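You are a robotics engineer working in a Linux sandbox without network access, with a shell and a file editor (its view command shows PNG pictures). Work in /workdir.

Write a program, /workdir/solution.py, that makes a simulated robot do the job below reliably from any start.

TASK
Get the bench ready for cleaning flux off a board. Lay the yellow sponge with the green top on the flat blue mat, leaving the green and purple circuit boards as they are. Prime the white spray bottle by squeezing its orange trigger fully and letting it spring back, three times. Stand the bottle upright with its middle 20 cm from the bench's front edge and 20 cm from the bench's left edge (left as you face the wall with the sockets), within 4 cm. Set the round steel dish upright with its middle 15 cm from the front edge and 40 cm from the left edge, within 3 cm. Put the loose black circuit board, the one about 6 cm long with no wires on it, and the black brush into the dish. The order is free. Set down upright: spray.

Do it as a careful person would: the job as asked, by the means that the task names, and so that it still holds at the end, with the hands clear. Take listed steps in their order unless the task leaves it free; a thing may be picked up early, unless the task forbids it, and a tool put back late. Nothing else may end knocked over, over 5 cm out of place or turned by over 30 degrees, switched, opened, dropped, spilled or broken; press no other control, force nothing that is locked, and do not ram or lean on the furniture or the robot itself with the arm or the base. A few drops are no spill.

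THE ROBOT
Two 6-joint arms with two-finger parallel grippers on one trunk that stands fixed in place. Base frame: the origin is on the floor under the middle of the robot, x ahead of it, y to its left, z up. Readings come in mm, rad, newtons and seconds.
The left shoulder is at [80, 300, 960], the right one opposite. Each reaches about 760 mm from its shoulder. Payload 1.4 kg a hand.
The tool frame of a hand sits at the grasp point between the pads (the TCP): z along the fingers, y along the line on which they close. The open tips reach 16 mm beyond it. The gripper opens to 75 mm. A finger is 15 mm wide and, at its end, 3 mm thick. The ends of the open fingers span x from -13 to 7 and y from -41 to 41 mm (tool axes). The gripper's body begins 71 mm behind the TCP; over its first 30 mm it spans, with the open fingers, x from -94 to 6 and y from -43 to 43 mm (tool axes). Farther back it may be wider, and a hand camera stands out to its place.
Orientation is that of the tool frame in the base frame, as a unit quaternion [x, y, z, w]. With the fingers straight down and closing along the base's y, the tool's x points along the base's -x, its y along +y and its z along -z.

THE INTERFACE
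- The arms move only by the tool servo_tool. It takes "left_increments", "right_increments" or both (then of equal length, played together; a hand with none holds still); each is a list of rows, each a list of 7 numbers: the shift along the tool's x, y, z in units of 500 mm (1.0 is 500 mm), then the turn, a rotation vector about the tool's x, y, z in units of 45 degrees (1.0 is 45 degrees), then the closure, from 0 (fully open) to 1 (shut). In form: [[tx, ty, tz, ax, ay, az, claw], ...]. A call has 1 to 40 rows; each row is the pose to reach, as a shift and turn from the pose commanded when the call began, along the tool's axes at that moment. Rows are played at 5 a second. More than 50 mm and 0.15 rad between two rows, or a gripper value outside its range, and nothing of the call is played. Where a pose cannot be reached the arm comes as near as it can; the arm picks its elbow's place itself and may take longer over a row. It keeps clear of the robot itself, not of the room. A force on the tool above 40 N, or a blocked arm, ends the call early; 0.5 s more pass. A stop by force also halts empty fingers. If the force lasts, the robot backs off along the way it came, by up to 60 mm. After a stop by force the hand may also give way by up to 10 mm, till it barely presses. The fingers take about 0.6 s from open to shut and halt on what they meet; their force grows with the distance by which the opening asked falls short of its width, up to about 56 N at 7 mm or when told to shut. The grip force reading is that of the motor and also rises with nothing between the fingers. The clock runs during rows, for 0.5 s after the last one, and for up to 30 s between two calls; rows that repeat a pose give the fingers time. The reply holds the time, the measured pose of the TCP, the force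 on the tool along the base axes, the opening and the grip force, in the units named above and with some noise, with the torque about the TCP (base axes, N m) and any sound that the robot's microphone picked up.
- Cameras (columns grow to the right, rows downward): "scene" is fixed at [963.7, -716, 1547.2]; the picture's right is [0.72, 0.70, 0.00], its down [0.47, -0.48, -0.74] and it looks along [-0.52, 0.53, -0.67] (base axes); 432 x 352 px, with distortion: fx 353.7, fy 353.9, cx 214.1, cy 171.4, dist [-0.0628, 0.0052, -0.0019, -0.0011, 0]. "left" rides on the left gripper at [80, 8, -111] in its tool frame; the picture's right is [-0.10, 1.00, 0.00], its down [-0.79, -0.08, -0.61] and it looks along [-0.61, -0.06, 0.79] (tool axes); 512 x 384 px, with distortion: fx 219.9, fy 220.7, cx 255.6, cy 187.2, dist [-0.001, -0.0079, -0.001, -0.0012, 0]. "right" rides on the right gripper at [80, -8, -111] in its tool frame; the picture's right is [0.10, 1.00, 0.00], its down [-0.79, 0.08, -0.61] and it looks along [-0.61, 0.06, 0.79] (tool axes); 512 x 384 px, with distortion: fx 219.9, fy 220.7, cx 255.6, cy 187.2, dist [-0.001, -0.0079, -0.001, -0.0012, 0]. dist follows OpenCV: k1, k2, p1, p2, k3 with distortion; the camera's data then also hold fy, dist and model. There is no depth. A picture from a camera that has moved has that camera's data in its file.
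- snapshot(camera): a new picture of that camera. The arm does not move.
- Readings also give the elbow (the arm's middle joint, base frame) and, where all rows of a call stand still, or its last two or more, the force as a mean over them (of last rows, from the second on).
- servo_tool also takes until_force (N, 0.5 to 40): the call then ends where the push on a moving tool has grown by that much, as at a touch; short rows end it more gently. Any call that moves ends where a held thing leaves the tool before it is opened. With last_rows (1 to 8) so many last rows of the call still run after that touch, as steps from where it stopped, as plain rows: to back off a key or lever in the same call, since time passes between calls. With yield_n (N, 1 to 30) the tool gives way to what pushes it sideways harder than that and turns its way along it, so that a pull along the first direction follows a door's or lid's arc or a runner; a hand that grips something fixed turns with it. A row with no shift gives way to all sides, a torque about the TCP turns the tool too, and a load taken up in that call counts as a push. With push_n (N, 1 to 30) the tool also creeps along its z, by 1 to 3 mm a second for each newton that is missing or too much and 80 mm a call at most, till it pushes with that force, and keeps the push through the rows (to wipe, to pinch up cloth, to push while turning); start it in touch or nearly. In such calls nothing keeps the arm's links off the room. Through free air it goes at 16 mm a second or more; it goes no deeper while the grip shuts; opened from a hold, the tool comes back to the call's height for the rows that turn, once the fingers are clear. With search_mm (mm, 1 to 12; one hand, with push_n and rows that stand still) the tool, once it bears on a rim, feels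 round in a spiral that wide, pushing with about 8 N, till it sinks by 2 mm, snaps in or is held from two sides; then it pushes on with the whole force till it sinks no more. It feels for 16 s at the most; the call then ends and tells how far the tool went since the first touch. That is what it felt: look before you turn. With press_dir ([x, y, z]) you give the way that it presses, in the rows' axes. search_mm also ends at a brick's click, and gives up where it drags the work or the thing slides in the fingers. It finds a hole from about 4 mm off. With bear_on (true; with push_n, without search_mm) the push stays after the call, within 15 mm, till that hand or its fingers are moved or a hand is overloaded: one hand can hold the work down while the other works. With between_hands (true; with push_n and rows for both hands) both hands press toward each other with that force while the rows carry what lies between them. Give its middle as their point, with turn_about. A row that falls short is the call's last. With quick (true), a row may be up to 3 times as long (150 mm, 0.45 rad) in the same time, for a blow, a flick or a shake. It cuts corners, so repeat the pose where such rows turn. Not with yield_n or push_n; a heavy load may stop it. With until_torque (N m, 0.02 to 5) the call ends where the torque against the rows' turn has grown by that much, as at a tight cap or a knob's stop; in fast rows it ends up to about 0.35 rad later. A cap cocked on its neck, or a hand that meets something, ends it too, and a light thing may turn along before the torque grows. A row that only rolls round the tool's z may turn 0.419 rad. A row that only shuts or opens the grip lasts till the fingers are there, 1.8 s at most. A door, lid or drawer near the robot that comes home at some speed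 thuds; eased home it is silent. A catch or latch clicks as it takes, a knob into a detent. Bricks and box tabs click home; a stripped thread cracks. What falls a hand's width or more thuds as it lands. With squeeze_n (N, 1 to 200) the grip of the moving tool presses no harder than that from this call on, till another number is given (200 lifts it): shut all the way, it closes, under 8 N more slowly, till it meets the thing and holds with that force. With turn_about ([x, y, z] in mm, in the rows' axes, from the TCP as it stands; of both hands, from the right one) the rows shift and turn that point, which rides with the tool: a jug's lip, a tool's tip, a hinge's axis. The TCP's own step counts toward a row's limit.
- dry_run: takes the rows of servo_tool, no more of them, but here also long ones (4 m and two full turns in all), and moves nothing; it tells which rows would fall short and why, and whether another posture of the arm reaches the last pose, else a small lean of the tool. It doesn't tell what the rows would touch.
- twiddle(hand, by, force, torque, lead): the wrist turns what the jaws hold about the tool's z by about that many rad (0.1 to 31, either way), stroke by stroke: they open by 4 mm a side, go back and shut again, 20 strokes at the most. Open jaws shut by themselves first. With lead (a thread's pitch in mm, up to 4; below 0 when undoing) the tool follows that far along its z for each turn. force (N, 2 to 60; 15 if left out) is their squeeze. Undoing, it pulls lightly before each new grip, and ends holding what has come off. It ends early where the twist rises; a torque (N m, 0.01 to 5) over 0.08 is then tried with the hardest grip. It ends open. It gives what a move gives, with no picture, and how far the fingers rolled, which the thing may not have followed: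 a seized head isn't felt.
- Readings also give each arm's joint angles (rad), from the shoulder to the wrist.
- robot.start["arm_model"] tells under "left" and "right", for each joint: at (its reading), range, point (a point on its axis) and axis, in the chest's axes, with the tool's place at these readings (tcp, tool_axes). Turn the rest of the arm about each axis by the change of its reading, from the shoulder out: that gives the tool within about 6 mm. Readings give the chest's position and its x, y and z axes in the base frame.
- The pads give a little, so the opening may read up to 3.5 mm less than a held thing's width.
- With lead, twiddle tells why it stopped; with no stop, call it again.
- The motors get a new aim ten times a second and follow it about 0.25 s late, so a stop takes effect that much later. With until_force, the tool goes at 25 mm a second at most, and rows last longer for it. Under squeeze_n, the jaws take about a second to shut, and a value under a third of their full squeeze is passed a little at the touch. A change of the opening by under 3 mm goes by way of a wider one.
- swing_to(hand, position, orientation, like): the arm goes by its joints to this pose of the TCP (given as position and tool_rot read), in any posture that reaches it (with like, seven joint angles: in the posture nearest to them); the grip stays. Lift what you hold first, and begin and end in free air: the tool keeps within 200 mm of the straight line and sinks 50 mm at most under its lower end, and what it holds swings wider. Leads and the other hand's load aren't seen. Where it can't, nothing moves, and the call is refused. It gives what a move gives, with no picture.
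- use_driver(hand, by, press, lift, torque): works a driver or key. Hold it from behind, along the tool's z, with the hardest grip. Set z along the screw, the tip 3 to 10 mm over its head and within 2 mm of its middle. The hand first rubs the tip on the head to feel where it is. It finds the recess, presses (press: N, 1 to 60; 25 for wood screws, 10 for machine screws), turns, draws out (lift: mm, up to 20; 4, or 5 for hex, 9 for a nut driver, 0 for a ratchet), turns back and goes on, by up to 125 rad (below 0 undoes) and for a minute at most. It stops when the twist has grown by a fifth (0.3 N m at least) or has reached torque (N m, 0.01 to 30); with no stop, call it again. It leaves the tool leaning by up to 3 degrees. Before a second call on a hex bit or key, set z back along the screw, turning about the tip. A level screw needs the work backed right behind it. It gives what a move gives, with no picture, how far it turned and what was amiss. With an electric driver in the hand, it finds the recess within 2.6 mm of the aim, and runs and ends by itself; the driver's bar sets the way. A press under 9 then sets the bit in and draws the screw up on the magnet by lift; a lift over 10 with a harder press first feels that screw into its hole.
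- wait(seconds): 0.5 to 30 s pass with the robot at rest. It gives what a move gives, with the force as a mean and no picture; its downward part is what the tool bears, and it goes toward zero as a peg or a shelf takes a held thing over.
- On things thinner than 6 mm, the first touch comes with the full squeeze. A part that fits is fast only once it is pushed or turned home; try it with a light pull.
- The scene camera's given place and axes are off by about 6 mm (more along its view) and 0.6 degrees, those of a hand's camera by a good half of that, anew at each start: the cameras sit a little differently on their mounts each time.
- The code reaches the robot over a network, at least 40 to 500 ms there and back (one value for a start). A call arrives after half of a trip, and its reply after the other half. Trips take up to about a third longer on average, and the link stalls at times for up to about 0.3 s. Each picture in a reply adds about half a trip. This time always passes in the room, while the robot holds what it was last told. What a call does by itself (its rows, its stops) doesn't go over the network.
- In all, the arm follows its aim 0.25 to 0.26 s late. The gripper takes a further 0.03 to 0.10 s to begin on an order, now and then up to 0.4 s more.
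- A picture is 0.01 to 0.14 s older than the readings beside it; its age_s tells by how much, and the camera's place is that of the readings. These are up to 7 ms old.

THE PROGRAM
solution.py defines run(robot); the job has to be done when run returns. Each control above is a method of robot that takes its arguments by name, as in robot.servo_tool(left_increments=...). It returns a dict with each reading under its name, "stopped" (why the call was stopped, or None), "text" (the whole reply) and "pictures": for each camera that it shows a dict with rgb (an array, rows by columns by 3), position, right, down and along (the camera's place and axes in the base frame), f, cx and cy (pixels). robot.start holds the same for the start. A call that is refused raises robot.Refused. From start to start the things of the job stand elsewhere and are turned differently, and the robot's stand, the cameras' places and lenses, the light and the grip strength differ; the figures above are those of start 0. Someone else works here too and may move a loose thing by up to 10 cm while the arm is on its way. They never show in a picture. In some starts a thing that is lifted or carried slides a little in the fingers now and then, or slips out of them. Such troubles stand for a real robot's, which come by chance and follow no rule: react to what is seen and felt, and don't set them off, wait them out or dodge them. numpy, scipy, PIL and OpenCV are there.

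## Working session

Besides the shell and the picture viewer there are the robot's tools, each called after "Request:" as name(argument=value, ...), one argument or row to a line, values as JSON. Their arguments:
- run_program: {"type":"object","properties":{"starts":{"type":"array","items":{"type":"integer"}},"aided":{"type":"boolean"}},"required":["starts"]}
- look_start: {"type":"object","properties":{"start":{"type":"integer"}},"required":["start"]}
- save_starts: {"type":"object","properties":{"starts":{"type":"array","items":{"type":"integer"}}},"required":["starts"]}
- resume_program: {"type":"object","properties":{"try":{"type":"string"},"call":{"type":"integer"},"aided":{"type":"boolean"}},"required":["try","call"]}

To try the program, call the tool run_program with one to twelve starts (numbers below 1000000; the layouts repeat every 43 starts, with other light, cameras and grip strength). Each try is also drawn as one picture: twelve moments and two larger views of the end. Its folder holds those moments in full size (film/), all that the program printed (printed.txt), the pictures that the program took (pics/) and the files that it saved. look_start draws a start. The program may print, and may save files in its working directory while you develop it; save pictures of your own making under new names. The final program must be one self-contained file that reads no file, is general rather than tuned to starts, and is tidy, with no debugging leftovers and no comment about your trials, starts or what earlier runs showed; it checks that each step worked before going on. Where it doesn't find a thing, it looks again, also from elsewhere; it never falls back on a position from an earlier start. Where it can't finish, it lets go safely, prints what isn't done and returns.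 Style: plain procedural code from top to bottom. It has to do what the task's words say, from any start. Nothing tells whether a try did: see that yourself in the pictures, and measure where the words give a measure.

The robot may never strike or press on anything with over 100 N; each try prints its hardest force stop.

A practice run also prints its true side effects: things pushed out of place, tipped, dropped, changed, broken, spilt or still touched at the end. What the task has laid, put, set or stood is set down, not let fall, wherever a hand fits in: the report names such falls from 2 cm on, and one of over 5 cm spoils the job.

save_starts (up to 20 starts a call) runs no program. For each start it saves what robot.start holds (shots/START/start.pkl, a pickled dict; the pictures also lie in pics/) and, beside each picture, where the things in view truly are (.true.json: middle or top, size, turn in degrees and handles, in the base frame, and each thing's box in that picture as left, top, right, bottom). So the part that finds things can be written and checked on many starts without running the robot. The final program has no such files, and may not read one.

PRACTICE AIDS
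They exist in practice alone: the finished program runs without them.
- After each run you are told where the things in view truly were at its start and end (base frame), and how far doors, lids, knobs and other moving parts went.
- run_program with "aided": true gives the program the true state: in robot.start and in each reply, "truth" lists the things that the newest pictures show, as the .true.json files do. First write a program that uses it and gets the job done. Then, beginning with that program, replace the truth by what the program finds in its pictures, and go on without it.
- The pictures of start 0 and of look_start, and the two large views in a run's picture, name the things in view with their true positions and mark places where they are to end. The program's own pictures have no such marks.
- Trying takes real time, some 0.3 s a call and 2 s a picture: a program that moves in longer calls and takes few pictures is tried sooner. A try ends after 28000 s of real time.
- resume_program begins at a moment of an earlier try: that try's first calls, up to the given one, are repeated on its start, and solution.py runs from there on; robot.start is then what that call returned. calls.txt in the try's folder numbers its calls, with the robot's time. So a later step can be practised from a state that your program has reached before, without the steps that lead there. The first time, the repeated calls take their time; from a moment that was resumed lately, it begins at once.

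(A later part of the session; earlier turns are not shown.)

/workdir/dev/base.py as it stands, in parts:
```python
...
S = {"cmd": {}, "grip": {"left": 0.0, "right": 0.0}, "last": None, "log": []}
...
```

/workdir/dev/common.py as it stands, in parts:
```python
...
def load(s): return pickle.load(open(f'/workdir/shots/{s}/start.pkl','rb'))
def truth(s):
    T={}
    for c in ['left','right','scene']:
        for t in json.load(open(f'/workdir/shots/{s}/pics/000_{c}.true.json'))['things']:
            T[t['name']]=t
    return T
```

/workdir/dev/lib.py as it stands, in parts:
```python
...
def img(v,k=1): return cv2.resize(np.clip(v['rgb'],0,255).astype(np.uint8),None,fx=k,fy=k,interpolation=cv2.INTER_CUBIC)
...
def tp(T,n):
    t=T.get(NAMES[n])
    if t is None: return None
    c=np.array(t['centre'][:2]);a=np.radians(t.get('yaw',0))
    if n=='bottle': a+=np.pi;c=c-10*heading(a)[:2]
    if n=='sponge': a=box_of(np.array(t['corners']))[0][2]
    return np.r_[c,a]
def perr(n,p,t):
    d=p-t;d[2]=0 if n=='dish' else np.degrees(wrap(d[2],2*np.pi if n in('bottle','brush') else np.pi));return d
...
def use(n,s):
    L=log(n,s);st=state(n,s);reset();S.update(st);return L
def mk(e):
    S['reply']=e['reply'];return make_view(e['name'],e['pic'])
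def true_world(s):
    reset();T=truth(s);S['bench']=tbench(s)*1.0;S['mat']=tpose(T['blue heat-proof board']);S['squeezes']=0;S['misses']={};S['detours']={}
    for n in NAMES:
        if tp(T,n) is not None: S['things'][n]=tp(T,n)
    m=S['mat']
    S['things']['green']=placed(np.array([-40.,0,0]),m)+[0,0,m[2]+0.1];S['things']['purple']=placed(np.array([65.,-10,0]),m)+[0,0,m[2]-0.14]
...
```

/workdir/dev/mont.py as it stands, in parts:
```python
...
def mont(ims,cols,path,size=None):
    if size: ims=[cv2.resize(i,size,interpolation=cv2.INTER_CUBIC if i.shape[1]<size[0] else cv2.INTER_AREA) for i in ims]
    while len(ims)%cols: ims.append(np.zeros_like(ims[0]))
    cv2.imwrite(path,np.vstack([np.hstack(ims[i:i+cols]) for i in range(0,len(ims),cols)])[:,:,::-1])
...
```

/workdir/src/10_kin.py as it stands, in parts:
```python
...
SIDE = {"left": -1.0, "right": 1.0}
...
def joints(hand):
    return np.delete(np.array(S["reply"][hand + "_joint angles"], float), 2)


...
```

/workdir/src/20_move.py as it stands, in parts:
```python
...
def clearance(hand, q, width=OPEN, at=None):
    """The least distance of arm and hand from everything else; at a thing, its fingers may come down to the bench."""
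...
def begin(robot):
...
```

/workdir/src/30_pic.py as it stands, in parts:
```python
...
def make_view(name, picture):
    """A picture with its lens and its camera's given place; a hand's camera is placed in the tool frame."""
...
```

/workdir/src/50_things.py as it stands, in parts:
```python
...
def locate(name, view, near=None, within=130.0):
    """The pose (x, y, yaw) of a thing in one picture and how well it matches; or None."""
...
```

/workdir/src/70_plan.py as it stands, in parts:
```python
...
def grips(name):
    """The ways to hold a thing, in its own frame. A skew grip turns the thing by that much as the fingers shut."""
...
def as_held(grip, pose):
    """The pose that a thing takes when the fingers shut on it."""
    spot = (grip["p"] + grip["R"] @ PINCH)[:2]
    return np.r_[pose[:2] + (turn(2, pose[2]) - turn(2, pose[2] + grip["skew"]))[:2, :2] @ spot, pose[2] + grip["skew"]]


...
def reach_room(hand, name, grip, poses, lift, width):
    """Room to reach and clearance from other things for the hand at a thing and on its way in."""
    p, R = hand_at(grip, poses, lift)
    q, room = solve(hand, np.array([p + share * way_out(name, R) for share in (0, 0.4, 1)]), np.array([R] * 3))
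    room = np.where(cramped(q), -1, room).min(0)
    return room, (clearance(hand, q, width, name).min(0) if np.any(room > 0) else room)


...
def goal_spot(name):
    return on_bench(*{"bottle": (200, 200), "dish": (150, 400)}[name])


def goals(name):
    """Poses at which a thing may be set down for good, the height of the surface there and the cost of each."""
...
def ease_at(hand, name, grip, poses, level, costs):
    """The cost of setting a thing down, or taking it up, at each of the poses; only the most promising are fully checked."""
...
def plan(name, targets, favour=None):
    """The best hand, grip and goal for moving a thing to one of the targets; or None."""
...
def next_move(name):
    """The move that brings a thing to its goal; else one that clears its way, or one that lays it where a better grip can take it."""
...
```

```bash
cd /workdir; cat src/70_plan.py; cat dev/aid.py dev/e4.py dev/lib.py dev/mk.sh dev/t2.py
```

```text
# ---------------------------------------------------------------- planning

PINCH, TIP = np.array([2.0, 0.0, 10.0]), np.array([6.7, 0.0, 16.0])
TILTS = [0.0, 0.2, 0.4, 0.55, 0.7, 0.8, 0.87]
MOVABLE = ["bottle", "sponge", "dish", "board", "brush"]


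def grip_table(spots, heights, R, width, opening, cost, skew=0.0):
    """Grips that pinch at these spots, with the fingertips this high above the bench."""
    p = spots - R @ PINCH
    p[:, 2] = BENCH + heights - (R @ TIP)[:, 2]
    return [dict(zip(("p", "R", "width", "opening", "cost", "skew"), values))
            for values in zip(p, R, *[np.broadcast_to(column, len(p)) for column in (width, opening, cost, skew)])]


def grips(name):
    """The ways to hold a thing, in its own frame. A skew grip turns the thing by that much as the fingers shut."""
    if name == "sponge":
        azimuth, tilt, back = grid([0, np.pi], TILTS, [0, 14, 28])
        return grip_table(-back[:, None] * heading(azimuth), 13, aim(azimuth, tilt), 64, OPEN, tilt + (back / 22) ** 2)
    if name == "board":
        side, tilt, back, skew = grid(range(4), TILTS, [-2, 6, 14], [0, -0.2, 0.2, -0.4, 0.4])
        across = side % 2 == 0
        cost = tilt + np.where(across, (back / 12) ** 2, 0.5 + (back / 5) ** 2) + 3 * np.abs(skew) * np.where(across, 1, 2)
        return grip_table(-back[:, None] * heading(side * np.pi / 2), 2.5, aim(side * np.pi / 2, tilt), np.where(across, 29, 52),
                          np.where(across, 52 + 30 * np.abs(skew), OPEN), cost, skew)
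    if name == "brush":
        azimuth, tilt, along, skew = grid([0, np.pi], TILTS, [12, -5, 28], [0, -0.25, 0.25, -0.5, 0.5])
        return grip_table(along[:, None] * heading(0 * along), 2.5, aim(azimuth, tilt), 9, 40 + 30 * np.abs(skew),
                          tilt + np.abs(along - 12) / 25 + 3 * np.abs(skew), skew)
    if name == "dish":
        angle, side, tilt = grid(np.arange(24) * np.pi / 12, [-1, 1], TILTS[:5])
        R = turn(2, angle) @ turn(1, 0.1) @ aim(side * np.pi / 2, tilt)
        return grip_table(71.5 * heading(angle), 19, R, 2, 36, tilt)
    azimuth, tilt = grid([0, np.pi], [0.6, 0.8, 1.0, 1.2, 1.4])
    head = [dict(p=(BENCH + 208) * UP, R=R, width=22, opening=64, cost=0.3 * abs(t - 0.9), skew=0) for R, t in zip(aim(azimuth, tilt), tilt)]
    side, lean, tilt = grid([-1, 1], [-0.15, 0, 0.15, 0.3], [1.3, 1.5])
    return head + [dict(p=(BENCH + 168) * UP, R=R, width=32, opening=47, cost=0.4 + abs(k - 0.1), skew=0)
                   for R, k in zip(aim(side * (np.pi / 2 - lean), tilt), lean)]


def trigger_grips():
    side, tilt = grid([-1, 1], [1.35, 1.5])
    return [dict(p=np.array([15.0, 0, BENCH + 163]), R=R, width=62, opening=OPEN, cost=0.0, skew=0) for R in aim(side * np.pi / 2, tilt)]


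def hand_at(grip, poses, lift=0.0):
    """Where the hand is when it holds a thing at these poses."""
    R = turn(2, poses[..., 2])
    return R @ grip["p"] + poses * [1, 1, 0] + np.multiply.outer(lift, UP), R @ grip["R"]


def as_held(grip, pose):
    """The pose that a thing takes when the fingers shut on it."""
    spot = (grip["p"] + grip["R"] @ PINCH)[:2]
    return np.r_[pose[:2] + (turn(2, pose[2]) - turn(2, pose[2] + grip["skew"]))[:2, :2] @ spot, pose[2] + grip["skew"]]


def way_out(name, R):
    """From a grip to the free air next to it."""
    if name == "bottle":
        return -85 * R[..., 2]
    return 60 * UP - 25 * R[..., 2] * [1, 1, 0]


def reach_room(hand, name, grip, poses, lift, width):
    """Room to reach and clearance from other things for the hand at a thing and on its way in."""
    p, R = hand_at(grip, poses, lift)
    q, room = solve(hand, np.array([p + share * way_out(name, R) for share in (0, 0.4, 1)]), np.array([R] * 3))
    room = np.where(cramped(q), -1, room).min(0)
    return room, (clearance(hand, q, width, name).min(0) if np.any(room > 0) else room)


def cramped(q):
    """Whether the arm is folded so far that it comes close to itself."""
    return (q[..., 1] < -0.6) | (q[..., 2] > 2.5)


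def footprint(name):
    """Points on the outline and the underside of a thing."""
    x, y = grid(*[np.arange(-78, 79, 3.0)] * 2)
    points = np.c_[x, y, 0 * x + BENCH]
    depth = -np.min([outside(points, np.zeros(3), shape) for shape in SHAPES[name]], 0)
    return points[(depth >= 0) & (((depth < 3) & ((x + y) % 6 == 0)) | ((x % 18 == 0) & (y % 18 == 0)))]


def spread_out(name, poses, lift):
    """The footprint at each of these poses."""
    return footprint(name) @ np.swapaxes(turn(2, poses[..., 2]), -1, -2) + (poses * [1, 1, 0] + np.multiply.outer(lift, UP))[..., None, :]


def thing_gap(name, poses, lift):
    return gaps(spread_out(name, poses, lift), name, False).min(-1)


def goal_spot(name):
    return on_bench(*{"bottle": (200, 200), "dish": (150, 400)}[name])


def goals(name):
    """Poses at which a thing may be set down for good, the height of the surface there and the cost of each."""
    if name == "sponge":
        u, v, yaw = grid(np.arange(-124, 125, 4.0), np.arange(-56, 57, 4.0), np.arange(18) * np.pi / 18)
        poses = placed(np.c_[u, v, 0 * u], S["mat"]) + np.outer(yaw + S["mat"][2], UP)
        poses = poses[np.min([outside(poses, S["things"][board], SHAPES[board][0]) for board in ("green", "purple")], 0) > 36]
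        x, y = grid(np.linspace(-44, 44, 9), np.linspace(-30, 30, 11))
        under = np.c_[x, y, 0 * x] @ np.swapaxes(turn(2, poses[:, 2]), 1, 2) + poses[:, None] * [1, 1, 0]
        share = ramp(outside(under, S["mat"], (0, *MAT_SIZE / 2, 0)), 3, -3).mean(1)
        poses, share = poses[share > 0.62], share[share > 0.62]
        gap = thing_gap(name, poses, 0.0)
        poses, cost = poses[gap > 4.5], (14 * (1 - share) + 0.3 * np.maximum(9 - gap, 0))[gap > 4.5]
        return np.vstack([poses, poses + np.pi * UP]), MAT_TOP - BENCH, np.r_[cost, cost]
    if name in ("board", "brush"):
        yaw, side = grid(np.arange(36) * np.pi / 18, [-1, 1] if name == "board" else [0])
        poses = S["things"]["dish"] * [1, 1, 0] + 31 * side[:, None] * heading(yaw + np.pi / 2) + np.outer(yaw, UP)
        other = "brush" if name == "board" else "board"
        if in_dish(other):
            gap = outside(spread_out(name, poses, 0.0), S["things"][other], SHAPES[other][0]).min(-1)
            return poses, 2.0, 0.3 * np.maximum(7 - gap, 0)
        toward = np.arctan2(*(S["things"]["dish"] - foot("right"))[1::-1])
        return poses, 2.0, 1.5 * wrap(yaw - toward, np.pi) ** 2
    angle, off, yaw = grid(np.arange(6) * np.pi / 3, [0, 12], np.arange(24) * np.pi / 12)
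    keep = (off > 0) | (angle == 0)
    poses = goal_spot(name) * [1, 1, 0] + off[:, None] * heading(angle) + np.outer(yaw, UP) - 5 * (name == "bottle") * heading(yaw)
    poses, cost = poses[keep], off[keep] / 8
    if name == "bottle" and S["squeezes"] < 3:
        ease = np.max([np.minimum(*reach_room(hand, name, grip, poses, 0.0, OPEN)) for hand in SIDE for grip in trigger_grips()], 0)
        toward = np.arctan2(*(goal_spot(name) - foot("left"))[1::-1])
        cost += 5 * (ease < 12) + wrap(poses[:, 2] - toward - np.pi / 2, np.pi) ** 2 + 0.3 * (np.sin(poses[:, 2]) < 0)
    free = thing_gap(name, poses, 0.0) > 8
    return poses[free], 0.0, cost[free]


def spare_spots(name):
    """Free places on the bench where a thing can wait, as goals gives them."""
    back, right, yaw = grid(np.arange(90, 300, 40), np.arange(70, 850, 45), np.arange(12) * np.pi / 6)
    poses = np.array([on_bench(*spot) for spot in zip(back, right)]) * [1, 1, 0] + np.outer(yaw, UP)
    free = (thing_gap(name, poses, 0.0) > 35) & (outside(poses, S["mat"], (0, *MAT_SIZE / 2, 0)) > 75)
    for other in ("bottle", "dish"):
        free &= (other == name) | (np.linalg.norm((poses - goal_spot(other))[:, :2], axis=1) > 150)
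    return poses[free], 0.0, np.linalg.norm((poses - S["things"][name])[free, :2], axis=1) / 200


def in_dish(name):
    return name in S["things"] and "dish" in S["things"] and np.linalg.norm((S["things"][name] - S["things"]["dish"])[:2]) < 58


def surface(name):
    """How high above the bench a thing lies."""
    return 2.0 if name in ("board", "brush") and in_dish(name) else (MAT_TOP - BENCH) * on_mat(S["things"][name], -10)


def carry_path(hand, name, grip, start, goal):
    """Poses and heights along which a held thing goes to its goal, as low as the things on the way let it; or None."""
    best, lifts = (np.inf, None), np.array([16.0, 26, 36, 48, 58, 70])
    across = np.cross((goal - start) * [1, 1, 0], UP)
    across /= np.linalg.norm(across) + 1e-6
    short = wrap(goal[2] - start[2])
    for bow, twist in zip(*grid([0, -90, 90, -180, 180], [short, short - np.copysign(2 * np.pi, short)])):
        share = np.linspace(0, 1, int((np.linalg.norm((goal - start)[:2]) + 2 * abs(bow)) / 20 + abs(twist) / 0.08) + 3)[:, None]
        poses = start + share * np.r_[(goal - start)[:2], twist] + bow * np.sin(np.pi * share) * across
        back = (poses[:, :2] - S["bench"][:2]) @ heading(S["bench"][2])[:2]
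        left = (poses[:, :2] - S["bench"][:2]) @ heading(S["bench"][2] + np.pi / 2)[:2]
        if abs(bow) / 6 >= best[0] or back.min() < min(back[0], back[-1], 60) - 1 or left.max() > max(left[0], left[-1], -60) + 1:
            continue
        stack = np.broadcast_to(poses[:, None], (len(poses), len(lifts), 3))
        q, room = solve(hand, *hand_at(grip, stack, lifts))
        if room.max(1).min() < 0:
            continue
        gap = np.minimum(thing_gap(name, stack, lifts), clearance(hand, q, grip["width"], name))
        need = np.minimum(12, np.minimum(gap[0].max() - 1 + 40 * share, gap[-1].max() - 1 + 40 * (1 - share)))
        if not (gap >= need).any(1).all():
            continue
        least = lifts[(gap >= need).argmax(1)]
        steps = np.abs(np.subtract.outer(np.arange(len(poses)), np.arange(len(poses))))
        heights = (least - 12 * np.maximum(steps - 1, 0)).max(1)
        q, room = solve(hand, *hand_at(grip, poses, heights))
        cost = heights.max() * (3 if name in ("bottle", "dish") else 0.5) + abs(bow) / 6
        if room.min() > 0 and np.abs(np.diff(q, axis=0)).max() < 0.4 and not cramped(q).any() and cost < best[0]:
            best = cost, (poses, heights)
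    return best[1]


def strain(room, gap):
    """The cost of working close to the arm's limits or to other things."""
    return np.where((room > 1.5) & (gap > 1), np.maximum(15 - room, 0) / 12 + np.maximum(14 - gap, 0) / 6, np.inf)


def ease_at(hand, name, grip, poses, level, costs):
    """The cost of setting a thing down, or taking it up, at each of the poses; only the most promising are fully checked."""
    total = costs + strain(solve(hand, *hand_at(grip, poses, level))[1], 99)
    order = np.argsort(total)[:60]
    room, gap = reach_room(hand, name, grip, poses[order], level, min(grip["width"] + 12, OPEN))
    checked = np.full(len(poses), np.inf)
    checked[order] = total[order] + strain(room + 99 * (room > 1.5), gap + 8)
    return checked


def plan(name, targets, favour=None):
    """The best hand, grip and goal for moving a thing to one of the targets; or None."""
    poses, level, costs = targets
    options = []
    for hand in SIDE if len(poses) else []:
        for number, grip in enumerate(grips(name)):
            start = as_held(grip, S["things"][name])
            if solve(hand, *hand_at(grip, start))[1] < 0:
                continue
            cost = grip["cost"] + strain(*reach_room(hand, name, grip, start, surface(name), grip["opening"]))
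            cost += S["misses"].get((name, hand, number), 0) - 0.6 * (favour == (hand, number))
            if np.isfinite(cost):
                total = cost + ease_at(hand, name, grip, poses, level, costs + 0.15 * np.abs(wrap(poses[:, 2] - start[2])))
                options += [(total[k], hand, number, grip, start, poses[k]) for k in np.argsort(total)[:12:4] if np.isfinite(total[k])]
    for cost, hand, number, grip, start, goal in sorted(options, key=lambda option: option[0])[:40]:
        path = carry_path(hand, name, grip, start, goal)
        if path is not None:
            return {"name": name, "hand": hand, "number": number, "grip": grip, "goal": goal, "path": path, "targets": targets, "cost": cost}
    return None


def out_of_the_way(other, move):
    """Targets for a thing at which it does not hinder a planned move."""
    p, R = hand_at(move["grip"], *move["path"])
    p, R = np.vstack([p, p + way_out(move["name"], R)]), np.vstack([R, R])
    p, R, arm = true_chain(move["hand"], solve(move["hand"], p, R)[0])
    swept = np.concatenate([p[:, None] + hand_balls(OPEN)[::3, :3] @ np.swapaxes(R, 1, 2), arm], 1).reshape(-1, 3)
    swept = swept[swept[:, 2] < BENCH + SHAPES[other][-1][4] + 60]
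    poses, level, costs = spare_spots(other)
    if other in ("bottle", "dish"):
        final = goals(other)
        poses, costs = np.vstack([poses, final[0]]), np.r_[costs + 3, final[2]]
    free = np.array([np.linalg.norm((swept - pose)[:, :2], axis=1).min() > 115 for pose in poses], bool)
    return poses[free], level, costs[free]


def next_move(name):
    """The move that brings a thing to its goal; else one that clears its way, or one that lays it where a better grip can take it."""
    targets = goals(name)
    if not len(targets[0]):
        return None
    direct = plan(name, targets)
    endings = [(grip["cost"] + ease_at(hand, name, grip, *targets).min(), hand, grip) for hand in SIDE for grip in grips(name)
               if name == "sponge" or (direct is None and not grip["skew"])]
    endings = sorted([ending for ending in endings if np.isfinite(ending[0])], key=lambda ending: ending[0])
    enough = min([ending[0] for ending in endings], default=np.inf) + 0.8 if name == "sponge" else 6.0
    if name == "sponge":
        enough = min(enough, targets[2].min() + 5)
    if direct and (direct["cost"] < enough or S["detours"].get(name, 0) > 2):
        return direct
    S["detours"][name] = S["detours"].get(name, 0) + 1
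    for other in [other for other in MOVABLE if other != name and other in S["things"]]:
        pose = S["things"].pop(other)
        freed = plan(name, targets)
        S["things"][other] = pose
        move = freed and freed["cost"] < enough and plan(other, out_of_the_way(other, freed))
        if move:
            return move
    poses, level, costs = spare_spots(name)
    onward = [cost + ease_at(hand, name, grip, poses, level, costs) for cost, hand, grip in endings[:12] if cost < enough]
    return (onward and plan(name, (poses, level, np.min(onward, 0)))) or direct



import pickle
np.set_printoptions(precision=2, suppress=True, linewidth=200)
LOG = []
_look = look
def look(name):
    r = S["robot"].snapshot(camera=name)
    v = make_view(name, r["pictures"][name])
    LOG.append(dict(tag=S.get("tag"), pic=r["pictures"][name], name=name, truth=r.get("truth"), reply={k: x for k, x in S["reply"].items() if k not in ("pictures", "text")},
                    state={k: pickle.loads(pickle.dumps(S[k])) for k in ("arm", "scene", "mount", "things", "mat", "bench", "left", "right") if k in S}))
    return v
def dump():
    pickle.dump(LOG, open("log.pkl", "wb"))
    pickle.dump({k: S[k] for k in S if k not in ("robot", "reply", "debug views")}, open("state.pkl", "wb"))
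def tr(): return {t["name"]: t for t in S["reply"]["truth"]}
def true_things():
    T = tr()
    for n, k in [("bottle", "flux remover spray"), ("dish", "parts dish"), ("board", "spare controller board"), ("brush", "flux brush"), ("sponge", "sponge")]:
        if k not in T: continue
        t = T[k]; c = np.array(t["centre"][:2]); a = np.radians(t.get("yaw", 0))
        if n == "bottle": a += np.pi; c = c - 10 * heading(a)[:2]
        if n == "sponge": a = box_of(np.array(t["corners"]))[0][2]
        S["things"][n] = np.r_[c, a]
def resync(h):
    q = S[h]["aim"]; p, R, _ = chain(h, q)
    before = joints(h); t0 = S["reply"]["t"]
    try:
        S["reply"] = S["robot"].swing_to(hand=h, position=p.tolist(), orientation=Rotation.from_matrix(R).as_quat().tolist(), like=np.insert(q, 2, 0).tolist())
        S[h].update(told=(p, R), lead=np.zeros(6), trim=np.zeros(6))
        print("resync", h, (before - q) * 100, (joints(h) - q) * 100, S["reply"]["t"] - t0, S["reply"]["stopped"])
    except S["robot"].Refused as e:
        print("refused", e)
def run(robot):
    begin(robot); true_things(); T = tr()
    for h in ("right", "left"): print(park(h))
    S["tag"] = "first"
    v = look("scene"); S["mat"] = find_mat(v); S["bench"] = find_front(v, S["mat"])
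    S["reply"]["truth"] = LOG[-1]["truth"]; true_things(); T = tr()
    S["tag"] = "cal"
    print(survey(0), S["mat"], S["bench"], T["blue heat-proof board"], T.get("bench left corner"))
    for h in SIDE: resync(h)
    for n, z in (("bottle", 985), ("sponge", 825), ("dish", 830), ("board", 808), ("brush", 808), ("mat", 804)):
        S["tag"] = n
        spot = np.r_[(S["mat"] if n == "mat" else S["things"][n])[:2], z]
        V = viewpoints(n, spot)
        h, q = V[0]
        more = [q2 for h2, q2 in V if h2 == h and np.abs(q2 - q).max() > 0.6]
        for q in [q] + more[:1]:
            if travel(h, q): look(h)
        park(h)
    S["tag"] = "last"; look("scene")
    dump()
import os; os.environ['OMP_NUM_THREADS']='1'; os.environ['OPENBLAS_NUM_THREADS']='1'
import glob,sys,time,pickle,json
sys.path.insert(0,'/workdir/dev')
from common import load,truth
from mont import mont,log
for f in sorted(glob.glob('/workdir/src/[0-9]*.py')): exec(compile(open(f).read(),f,'exec'))
np.set_printoptions(precision=2,suppress=True,linewidth=200)
def reset():
    S.clear(); S.update({'mount':{},'things':{},'arm':{h:ARM_MEAN.copy() for h in SIDE},'scene':np.zeros(6),'own hand':{}})
def tbench(s):
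    B=truth(s).get('bench left corner',{'top':[500,70]})['top'];return np.array([B[0]-170,B[1]+230,0])
def tpose(t): return np.array([*t['centre'][:2],np.radians(t['yaw'])])
def dots(im,uv,k=1,col=(255,0,0)):
    for p in np.reshape(uv,(-1,2)):
        cv2.circle(im,(int(round((p[0]+.5)*k-.5)),int(round((p[1]+.5)*k-.5))),1,col,-1)
def img(v,k=1): return cv2.resize(np.clip(v['rgb'],0,255).astype(np.uint8),None,fx=k,fy=k,interpolation=cv2.INTER_CUBIC)
def restore(e):
    reset(); S.update(pickle.loads(pickle.dumps(e['state']))); S['reply']=e['reply']
    return make_view(e['name'],e['pic'])
def state(n,s): return pickle.load(open(f'/workdir/runs/{n:03d}_start{s}/state.pkl','rb'))
def recal(n,s):
    L=log(n,s);st=state(n,s);reset();S['mount']=st['mount'];S['things']=st['things'];S['reply']=L[0]['reply']
    vs=[make_view(e['name'],e['pic']) for e in L if e['tag']=='cal']
    S['mat']=find_mat(vs[-1]);S['bench']=find_front(vs[-1],S['mat'])
    t=time.time();print(calibrate(vs[-1],vs[:-1]),time.time()-t,S['mat'],S['bench'])
    return L
def plane(v,o,a,b,ra,rb,k=4,gain=1.2):
    A,B=np.meshgrid(np.arange(*ra,1/k),np.arange(*rb,1/k)[::-1]);P=o+A[...,None]*a+B[...,None]*b
    im=np.clip(sample(v['rgb'],project(v,P))*gain,0,255).astype(np.uint8).copy()
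    for x in range(ra[0],ra[1],10):
        for z in range(rb[0],rb[1],10): cv2.circle(im,(int((x-ra[0])*k),int((rb[1]-z)*k)),1,(0,0,255),-1)
        if x%20==0: cv2.putText(im,str(x),(int((x-ra[0])*k)-8,im.shape[0]-4),0,0.4,(255,0,0))
    for z in range(rb[0],rb[1],20): cv2.putText(im,str(z),(0,int((rb[1]-z)*k)+4),0,0.4,(255,0,0))
    return im
NAMES={"bottle":"flux remover spray","dish":"parts dish","board":"spare controller board","brush":"flux brush","sponge":"sponge","green":"green power board","purple":"purple pasted board"}
def tp(T,n):
    t=T.get(NAMES[n])
    if t is None: return None
    c=np.array(t['centre'][:2]);a=np.radians(t.get('yaw',0))
    if n=='bottle': a+=np.pi;c=c-10*heading(a)[:2]
    if n=='sponge': a=box_of(np.array(t['corners']))[0][2]
    return np.r_[c,a]
def perr(n,p,t):
    d=p-t;d[2]=0 if n=='dish' else np.degrees(wrap(d[2],2*np.pi if n in('bottle','brush') else np.pi));return d
def draw(im,v,n,pose,k=1):
    if n=='dish': dots(im,project(v,np.r_[pose[:2],RIM_TOP]+RIM*heading(np.arange(40)*np.pi/20)),k);return
    for part,sh in MODELS[n][0]:
        h=cv2.convexHull(np.round(((project(v,placed(part,pose))+.5)*k-.5)*4).astype(np.int32));cv2.polylines(im,[h],True,(255,0,0) if sh else (0,0,255),1,cv2.LINE_AA,2)
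def use(n,s):
    L=log(n,s);st=state(n,s);reset();S.update(st);return L
def mk(e):
    S['reply']=e['reply'];return make_view(e['name'],e['pic'])
def true_world(s):
    reset();T=truth(s);S['bench']=tbench(s)*1.0;S['mat']=tpose(T['blue heat-proof board']);S['squeezes']=0;S['misses']={};S['detours']={}
    for n in NAMES:
        if tp(T,n) is not None: S['things'][n]=tp(T,n)
    m=S['mat']
    S['things']['green']=placed(np.array([-40.,0,0]),m)+[0,0,m[2]+0.1];S['things']['purple']=placed(np.array([65.,-10,0]),m)+[0,0,m[2]-0.14]
def share(p):
    x,y=grid(np.linspace(-46,46,24),np.linspace(-31,31,17));return (outside(placed(np.c_[x,y,0*x],p),S['mat'],(0,130,70,0))<0).mean()
cd /workdir; cat src/[0-9]*.py dev/aid.py "$@" > solution.py; python3 -m py_compile solution.py
from lib import *
def done(n):
    p=S['things'][n]
    if n=='sponge': return on_mat(p,5)
    if n in('board','brush'): return in_dish(n)
    return np.linalg.norm((p-goal_spot(n))[:2])<20
for s in map(int,sys.argv[1:]):
    true_world(s);line=f'{s:2d}'
    for k in range(10):
        P=None
        for n in ('sponge','bottle','dish','board','brush'):
            if n in S['things'] and not done(n):
                t=time.time();P=next_move(n)
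                if P: break
                line+=f' | {n} NONE'
        if P is None: break
        g=P['grip'];path=P['path'];m=P['name'];S['things'][m]=P['goal']
        if m in('sponge','bottle') or m!=n or not done(m):
            line+=f" | {m[:3]}{'' if done(m) else '*'} {P['hand'][0]} c{P['cost']:.1f} t{np.arccos(-g['R'][2,2]):.2f} w{g['width']} h{path[1].max():.0f} {time.time()-t:.1f}s"
            if m=='sponge' and done(m): line+=f" cov{share(P['goal']):.2f} {((P['goal']-S['mat'])[:2]).round()}"
    print(line,flush=True)
```

View /workdir/start0/pics/000_scene.png

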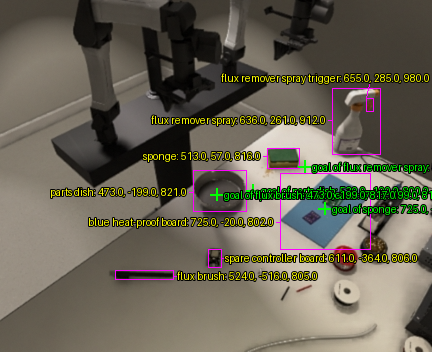

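```bash
cd /workdir; ls shots/0 shots/0/pics 2>/dev/null; python3 - <<'E'
import sys; sys.path.insert(0,'dev')
from common import truth
for k,v in truth(0).items(): print(k, {a:b for a,b in v.items() if a not in ('name','box')})
E
cat dev/o1.txt dev/o2.txt; cat dev/common.py dev/mont.py; ls runs runs/007_start1
```

```text
shots/0:
pics
start.pkl

shots/0/pics:
000_left.json
000_left.png
000_left.true.json
000_right.json
000_right.png
000_right.true.json
000_scene.json
000_scene.png
000_scene.true.json
sponge {'centre': [513.0, 57.0, 816.0], 'corners': [[566.0, 67.0, 817.0], [523.0, 110.0, 803.0], [460.0, 46.0, 803.0], [503.0, 4.0, 803.0]], 'top_z': 832.0}
blue heat-proof board {'centre': [725.0, -20.0, 802.0], 'size': [260.0, 140.0, 4.0], 'yaw': -90.0, 'tilt': 0, 'foot_top_z': [800.0, 804.0]}
flux remover spray {'centre': [636.0, 261.0, 912.0], 'size': [99.0, 52.0, 225.0], 'yaw': -128.0, 'tilt': 0, 'foot_top_z': [800.0, 1025.0]}
flux remover spray trigger {'centre': [655.0, 285.0, 980.0], 'handles': [[659.0, 290.0, 975.0]], 'moves': 'turns', 'axis': [-0.79, 0.61, 0.0], 'pivot': [653.0, 281.0, 1003.0], 'now': -0.0, 'shut_open': [0.0, 20.0]}
bench left corner {'top': [550.0, 70.0, 800.0], 'size': [400.0, 280.0], 'yaw': -90.0}
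parts dish {'centre': [473.0, -199.0, 821.0], 'size': [150.0, 146.0, 42.0], 'yaw': 140.0, 'tilt': 0, 'foot_top_z': [800.0, 842.0]}
spare controller board {'centre': [611.0, -364.0, 806.0], 'size': [52.0, 29.0, 13.0], 'yaw': -51.0, 'tilt': 0, 'foot_top_z': [800.0, 813.0]}
flux brush {'centre': [524.0, -516.0, 805.0], 'size': [136.0, 12.0, 18.0], 'yaw': -134.0, 'tilt': 7, 'foot_top_z': [788.0, 822.0]}
 0 | spo l c5.3 t0.87 w64 h26 1.2s cov0.73 [-28. 112.] | bot l c0.5 t1.30 w32 h16 0.4s
 1 | spo l c4.9 t0.70 w64 h36 1.7s cov0.77 [-20. 112.] | bot l c0.4 t1.20 w22 h16 0.6s
 2 | spo l c4.9 t0.80 w64 h36 1.8s cov0.77 [-20. 112.] | bot l c0.7 t0.80 w22 h16 0.6s
 3 | spo l c5.0 t0.80 w64 h36 1.8s cov0.77 [-20. 112.] | bot r c0.5 t1.40 w22 h16 0.4s
 4 | spo l c5.0 t0.80 w64 h36 1.4s cov0.77 [-20. 112.] | bot l c0.6 t0.80 w22 h16 0.6s
 5 | spo l c5.1 t0.80 w64 h36 1.5s cov0.77 [-20. 112.] | bot l c0.5 t1.30 w32 h16 0.4s
 6 | spo r c6.3 t0.87 w64 h36 1.6s cov0.64 [  24. -120.] | bot l c0.6 t1.00 w22 h16 0.4s
 7 | bot* r c6.1 t1.50 w32 h26 2.3s | spo l c5.1 t0.70 w64 h36 1.4s cov0.77 [-20. 112.] | bot l c0.8 t1.40 w22 h16 0.5s
 8 | spo l c5.2 t0.70 w64 h36 1.2s cov0.76 [-24. 112.] | bot l c0.3 t1.20 w22 h16 0.5s
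 9 | spo l c4.8 t0.70 w64 h36 1.5s cov0.77 [-20. 112.] | bot l c0.6 t1.00 w22 h16 0.6s
10 | spo l c4.8 t0.55 w64 h36 1.9s cov0.77 [-20. 112.] | bot l c0.7 t0.80 w22 h16 0.4s
11 | spo l c4.9 t0.70 w64 h36 1.3s cov0.77 [-20. 112.] | bot l c0.6 t1.30 w32 h16 0.3s
12 | spo l c4.8 t0.55 w64 h36 1.6s cov0.76 [-24. 112.] | bottle NONE | bottle NONE | bottle NONE | bottle NONE
13 | spo l c4.9 t0.80 w64 h26 1.2s cov0.77 [-20. 112.] | bot l c0.5 t1.00 w22 h16 0.5s
14 | spo l c5.0 t0.70 w64 h36 1.7s cov0.77 [-20. 112.] | bot r c1.0 t1.50 w32 h16 0.3s
15 | spo l c4.9 t0.80 w64 h26 1.2s cov0.77 [-20. 112.] | bot l c2.1 t0.80 w22 h16 0.3s
16 | spo r c6.6 t0.87 w64 h36 2.5s cov0.65 [ -26. -119.] | bot l c1.0 t0.80 w22 h16 0.4s
17 | spo l c4.9 t0.80 w64 h26 1.1s cov0.77 [-20. 112.] | bot l c0.7 t0.80 w22 h16 0.3s
18 | spo l c6.4 t0.70 w64 h16 1.1s cov0.63 [-59.  98.] | bot r c0.2 t1.40 w22 h16 0.4s
19 | spo l c4.9 t0.80 w64 h36 1.4s cov0.77 [-20. 112.] | bot l c0.7 t0.80 w22 h16 0.3s
20 | spo l c4.8 t0.40 w64 h36 2.2s cov0.77 [-20. 112.] | bot l c0.7 t1.30 w32 h16 0.5s
21 | spo l c4.7 t0.40 w64 h36 2.2s cov0.77 [-20. 112.] | bot l c0.7 t1.00 w22 h16 0.6s
22 | spo r c6.9 t0.87 w64 h36 2.3s cov0.65 [ -20. -120.] | bot l c0.8 t1.30 w32 h16 0.5s
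23 | spo l c4.9 t0.80 w64 h36 1.4s cov0.77 [-20. 112.] | bot l c0.5 t1.30 w32 h16 0.3s
24 | bot* r c5.6 t1.40 w22 h48 1.9s | spo l c5.3 t0.87 w64 h36 1.0s cov0.73 [-28. 112.] | bot r c0.3 t1.20 w22 h26 0.4s
25 | bot* r c5.8 t1.30 w32 h48 2.0s | spo l c4.9 t0.70 w64 h36 1.5s cov0.77 [-20. 112.] | bot r c0.6 t1.20 w22 h26 0.5s
26 | spo r c10.3 t0.70 w64 h26 2.1s cov0.64 [  24. -120.] | bot l c0.5 t1.00 w22 h16 0.4s
27 | spo l c4.9 t0.55 w64 h36 1.8s cov0.77 [-20. 112.] | bot l c0.5 t0.80 w22 h16 0.4s
28 | bot* r c6.8 t1.20 w22 h36 2.8s | spo l c5.0 t0.70 w64 h36 1.6s cov0.77 [-20. 112.] | bot r c0.5 t1.20 w22 h36 0.4s
29 | spo l c5.1 t0.80 w64 h36 1.3s cov0.77 [-20. 112.] | bot l c0.5 t1.30 w32 h16 0.4s
import pickle, json, glob, numpy as np, cv2
def load(s): return pickle.load(open(f'/workdir/shots/{s}/start.pkl','rb'))
def truth(s):
    T={}
    for c in ['left','right','scene']:
        for t in json.load(open(f'/workdir/shots/{s}/pics/000_{c}.true.json'))['things']:
            T[t['name']]=t
    return T
import pickle,sys,cv2,numpy as np,glob
def mont(ims,cols,path,size=None):
    if size: ims=[cv2.resize(i,size,interpolation=cv2.INTER_CUBIC if i.shape[1]<size[0] else cv2.INTER_AREA) for i in ims]
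    while len(ims)%cols: ims.append(np.zeros_like(ims[0]))
    cv2.imwrite(path,np.vstack([np.hstack(ims[i:i+cols]) for i in range(0,len(ims),cols)])[:,:,::-1])
def log(n,s='*'):
    return pickle.load(open(glob.glob(f'/workdir/runs/{n:03d}_start{s}/log.pkl')[0],'rb'))
runs:
002_start1
004_start0
005_start14
005_start26
005_start3
005_start5
006_start14
006_start26
007_start1
007_start10
007_start12
007_start16
007_start17
007_start18
007_start20
007_start22
007_start24
007_start27
007_start4
007_start7

runs/007_start1:
calls.txt
film
film.png
log.pkl
pics
printed.txt
solution.py
state.pkl
```

```bash
cd /workdir/dev; cat > t3.py <<'E'
from lib import *
L=use(7,10)
ims=[img(mk(e)) for e in L if e['tag'] in('mat','dish','brush','bottle')]
mont(ims[:6],3,'a.png')
print([e['tag'] for e in L])
E
python3 t3.py; cat ../runs/007_start10/printed.txt | tail -30; tail -5 ../runs/007_start10/calls.txt
```

```text
['first', 'cal', 'cal', 'cal', 'cal', 'cal', 'cal', 'cal', 'cal', 'cal', 'cal', 'cal', 'cal', 'cal', 'cal', 'cal', 'cal', 'cal', 'cal', 'cal', 'bottle', 'bottle', 'sponge', 'sponge', 'dish', 'dish', 'board', 'board', 'brush', 'brush', 'mat', 'mat', 'last']
True
True
calibration left 453 0.27 0.86
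calibration right 441 0.3 0.73
True [625.33 -20.85  -1.57] [279.65 300.97  -0.  ] {'name': 'blue heat-proof board', 'centre': [625.0, -20.0, 802.0], 'size': [260.0, 140.0, 4.0], 'yaw': -90.0, 'tilt': 0, 'foot_top_z': [800.0, 804.0]} {'name': 'bench left corner', 'top': [450.0, 70.0, 800.0], 'size': [400.0, 280.0], 'yaw': -90.0}
resync left [-0.19  0.75  0.18  0.29 -0.55 -0.3 ] [ 0.11  0.75  0.18  0.29 -0.15 -0.1 ] 11.200000000000003 None
resync right [-1.09 -0.85 -0.02  0.49 -0.65 -1.3 ] [-0.59 -0.65 -0.02  0.29 -0.55 -0.8 ] 1.0999999999999943 None
72 178.5 s snapshot
73 180.9 s servo_tool
74 181.3 s snapshot
75 186.5 s servo_tool
76 186.8 s snapshot
```

View /workdir/dev/a.png

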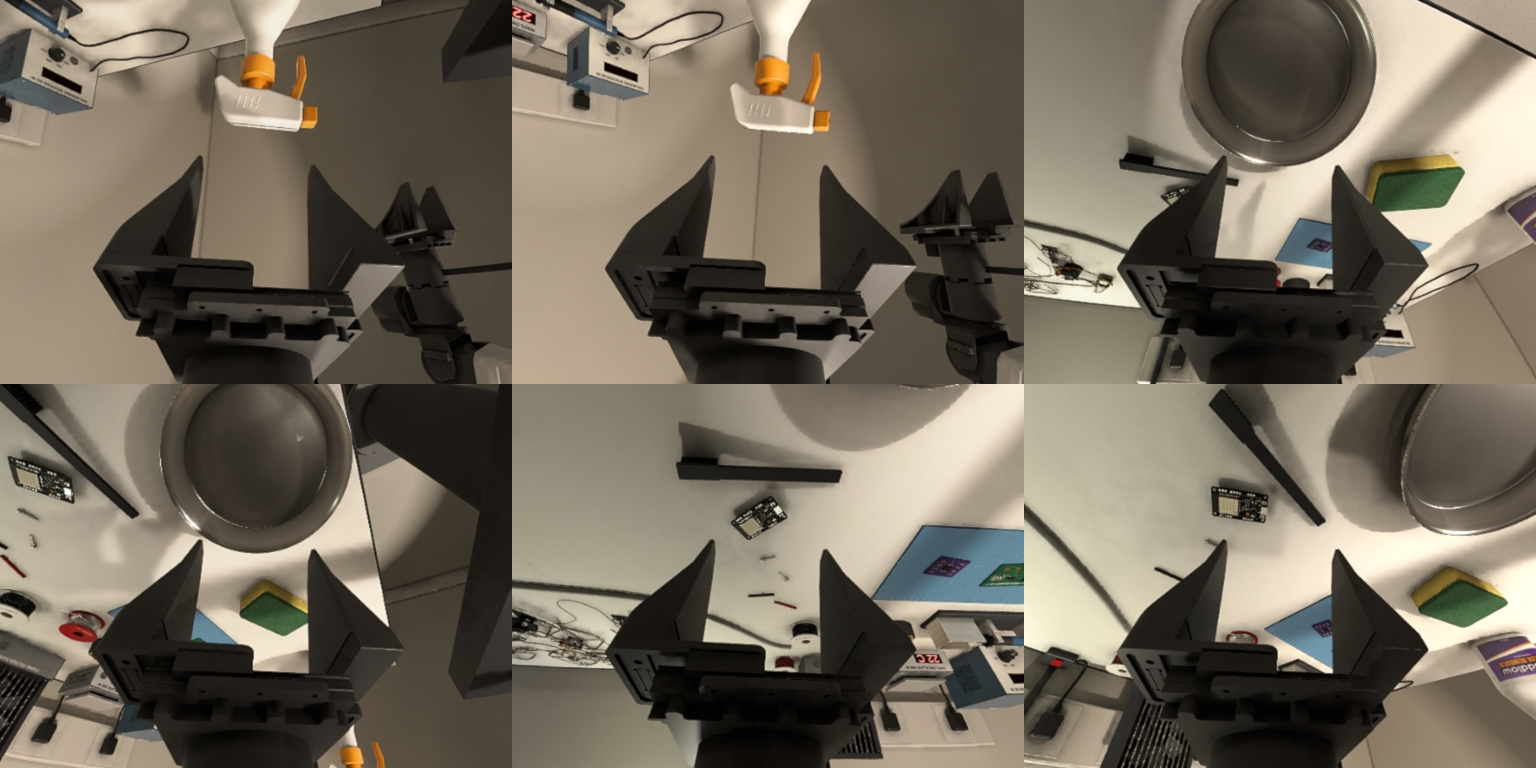

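```bash
cd /workdir/dev; cat > t3.py <<'E'
from lib import *
true_world(12)
print(S['things'],S['bench'],S['mat'],goal_spot('bottle'),goal_spot('dish'))
P=next_move('sponge');S['things']['sponge']=P['goal']
T=goals('bottle');print(len(T[0]))
S['things'].pop('dish'); print(len(goals('bottle')[0]))
E
python3 t3.py
cat > t4.py <<'E'
from lib import *
class Rb: pass
for s in map(int,sys.argv[1:]):
    r=Rb();r.start=load(s);begin(r);T=truth(s);t=tp(T,'bottle');line=f'{s} {t} z{r.start["left_position"][2]:.0f}'
    for c in ('scene','left','right'):
        f=locate('bottle',make_view(c,r.start['pictures'][c]))
        line+=f' | {c} '+('-' if f is None else f'{perr("bottle",f[0],t).round()} {f[1]:.2f}')
    S['things']['bottle']=t
    print(line,[round(float(clearance(h,joints(h)))) for h in SIDE],flush=True)
E
python3 t4.py $(seq 0 14) > o1.txt & python3 t4.py $(seq 15 29) > o2.txt; wait; cat o1.txt o2.txt
```

```text
{'bottle': array([516.92, 260.22,   1.36]), 'dish': array([ 472.  , -190.  ,   -3.05]), 'board': array([675.  , -93.  ,   1.15]), 'brush': array([ 457.  , -428.  ,   -2.34]), 'sponge': array([364.  ,  74.  ,   0.04]), 'purple': array([665.  ,  15.  ,  -1.71]), 'green': array([675.  , 120.  ,  -1.47])} [330. 400.   0.] [675.    80.    -1.57] [530. 200. 800.] [480.   0. 800.]
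165
165
0 [629.84 253.12   0.91] z1032 | scene [-1. 14.  5.] 0.83 | left - | right - [134, 110]
1 [546.75 324.15   2.64] z885 | scene [ -8. -12.  -4.] 0.92 | left - | right - [63, 68]
2 [435.   208.83   3.12] z1031 | scene [-7.  9. -3.] 0.93 | left [ 20.   5. 166.] 0.89 | right [ 20.   5. -12.] 0.96 [57, 100]
3 [469.22 260.93   4.59] z1032 | scene [-8. 15.  6.] 0.92 | left [ 0.  0. 13.] 0.86 | right - [86, 137]
4 [529.74 305.81   2.18] z1032 | scene [ 7. -7. -5.] 0.91 | left - | right - [99, 69]
5 [619.42 311.66   1.2 ] z1030 | scene [-1.  2.  4.] 0.84 | left - | right [-24. -48. -15.] 0.90 [99, 99]
6 [495.95 180.05   3.25] z1032 | scene [-7. -7. -2.] 0.82 | left - | right [-17. -25.   1.] 0.86 [99, 109]
7 [440.26 294.85   4.89] z1031 | scene [-2.  6.  3.] 0.81 | left - | right [ 61.  34. -35.] 0.85 [99, 103]
8 [497.61 217.55   0.58] z1033 | scene [ 7. 10.  3.] 0.84 | left [ -8.  -2. -32.] 0.64 | right [-20. -32.   6.] 0.93 [102, 102]
9 [394.66 213.59   3.4 ] z1032 | scene [-19.  13.  -0.] 0.81 | left [-28. -42. -59.] 0.84 | right [  -9.   25. -153.] 0.90 [42, 101]
10 [408.46 162.74   2.81] z1033 | scene [-5.  7. -3.] 0.92 | left [-25. -12. -25.] 0.89 | right [-24. -58. -79.] 0.84 [69, 101]
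11 [555.35 245.01   1.61] z1032 | scene [ -7. -15.   1.] 0.80 | left - | right [-6. 12. -1.] 0.93 [131, 113]
12 [516.92 260.22   1.36] z1033 | scene [  3. -21.   5.] 0.71 | left - | right - [101, 69]
13 [473.15 300.43   2.11] z1031 | scene [ 4. -9. -0.] 0.90 | left - | right [-78. -94. -41.] 0.75 [99, 100]
14 [436.83 293.     1.55] z1032 | scene [-4.  3.  2.] 0.75 | left - | right - [100, 69]
15 [418.93 330.86   1.15] z1032 | scene [ 5. -0. -0.] 0.78 | left - | right - [99, 99]
16 [476.01 290.65   0.03] z884 | scene [ 5. -5.  1.] 0.90 | left - | right [-23. -14.   3.] 0.91 [27, 103]
17 [428.99 335.48   3.09] z888 | scene [ 435. -463. -135.] 0.58 | left - | right - [0, 69]
18 [506.3  219.02   1.5 ] z1032 | scene [-1.  9. -2.] 0.91 | left [-24.  -0. -83.] 0.63 | right - [118, 99]
19 [635.61 354.24   2.86] z1032 | scene [ 6. -8. -5.] 0.86 | left - | right - [100, 68]
20 [476.69 340.17   2.06] z1033 | scene [ 5. -0.  3.] 0.77 | left - | right - [108, 69]
21 [426.6  334.42   5.93] z1030 | scene [ -8. -29.  13.] 0.76 | left - | right - [98, 99]
22 [590.59 236.66   4.45] z1034 | scene [-12.  11.   4.] 0.91 | left - | right [  8.  21. 140.] 0.57 [131, 103]
23 [593.08 241.44   1.27] z1032 | scene [-3. -7.  1.] 0.83 | left - | right [-80. -40.  -6.] 0.92 [132, 105]
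24 [557.1  158.61   0.14] z884 | scene [ 0. -9.  3.] 0.90 | left - | right - [68, 121]
25 [436.05 259.05   6.18] z1033 | scene [4. 7. 1.] 0.86 | left - | right [23. -1.  2.] 0.94 [58, 100]
26 [561.99 275.48   3.09] z1033 | scene [ 5. 29.  2.] 0.84 | left - | right [  0.   8. -99.] 0.86 [100, 117]
27 [481.74 403.75   2.91] z1032 | scene [5. 0. 3.] 0.76 | left [-13.  -9.  -3.] 0.94 | right - [116, 68]
28 [420.42 245.4    4.36] z1033 | scene [ 4.  5. -0.] 0.88 | left [ -7.  -3. 164.] 0.75 | right [19. 14. -2.] 0.95 [61, 100]
29 [520.31 339.17   1.08] z1032 | scene [ -2. -13.   1.] 0.81 | left - | right - [114, 69]
```

```bash
cd /workdir/dev; cat > t3.py <<'E'
from lib import *
true_world(12)
P=next_move('sponge');S['things']['sponge']=P['goal']
T=goals('bottle');name='bottle'
for hand in SIDE:
    for k,g in enumerate(grips(name)):
        st=as_held(g,S['things'][name])
        r=reach_room(hand,name,g,st,0,g['opening'])
        if r[0]>0: print(hand,k,r,ease_at(hand,name,g,*T).min())
print(plan(name,T))
E
python3 t3.py
```

```text
right 4 (np.float64(2.8802464855671133), np.float64(83.92380426083642)) 0.3314976401971871
None
```

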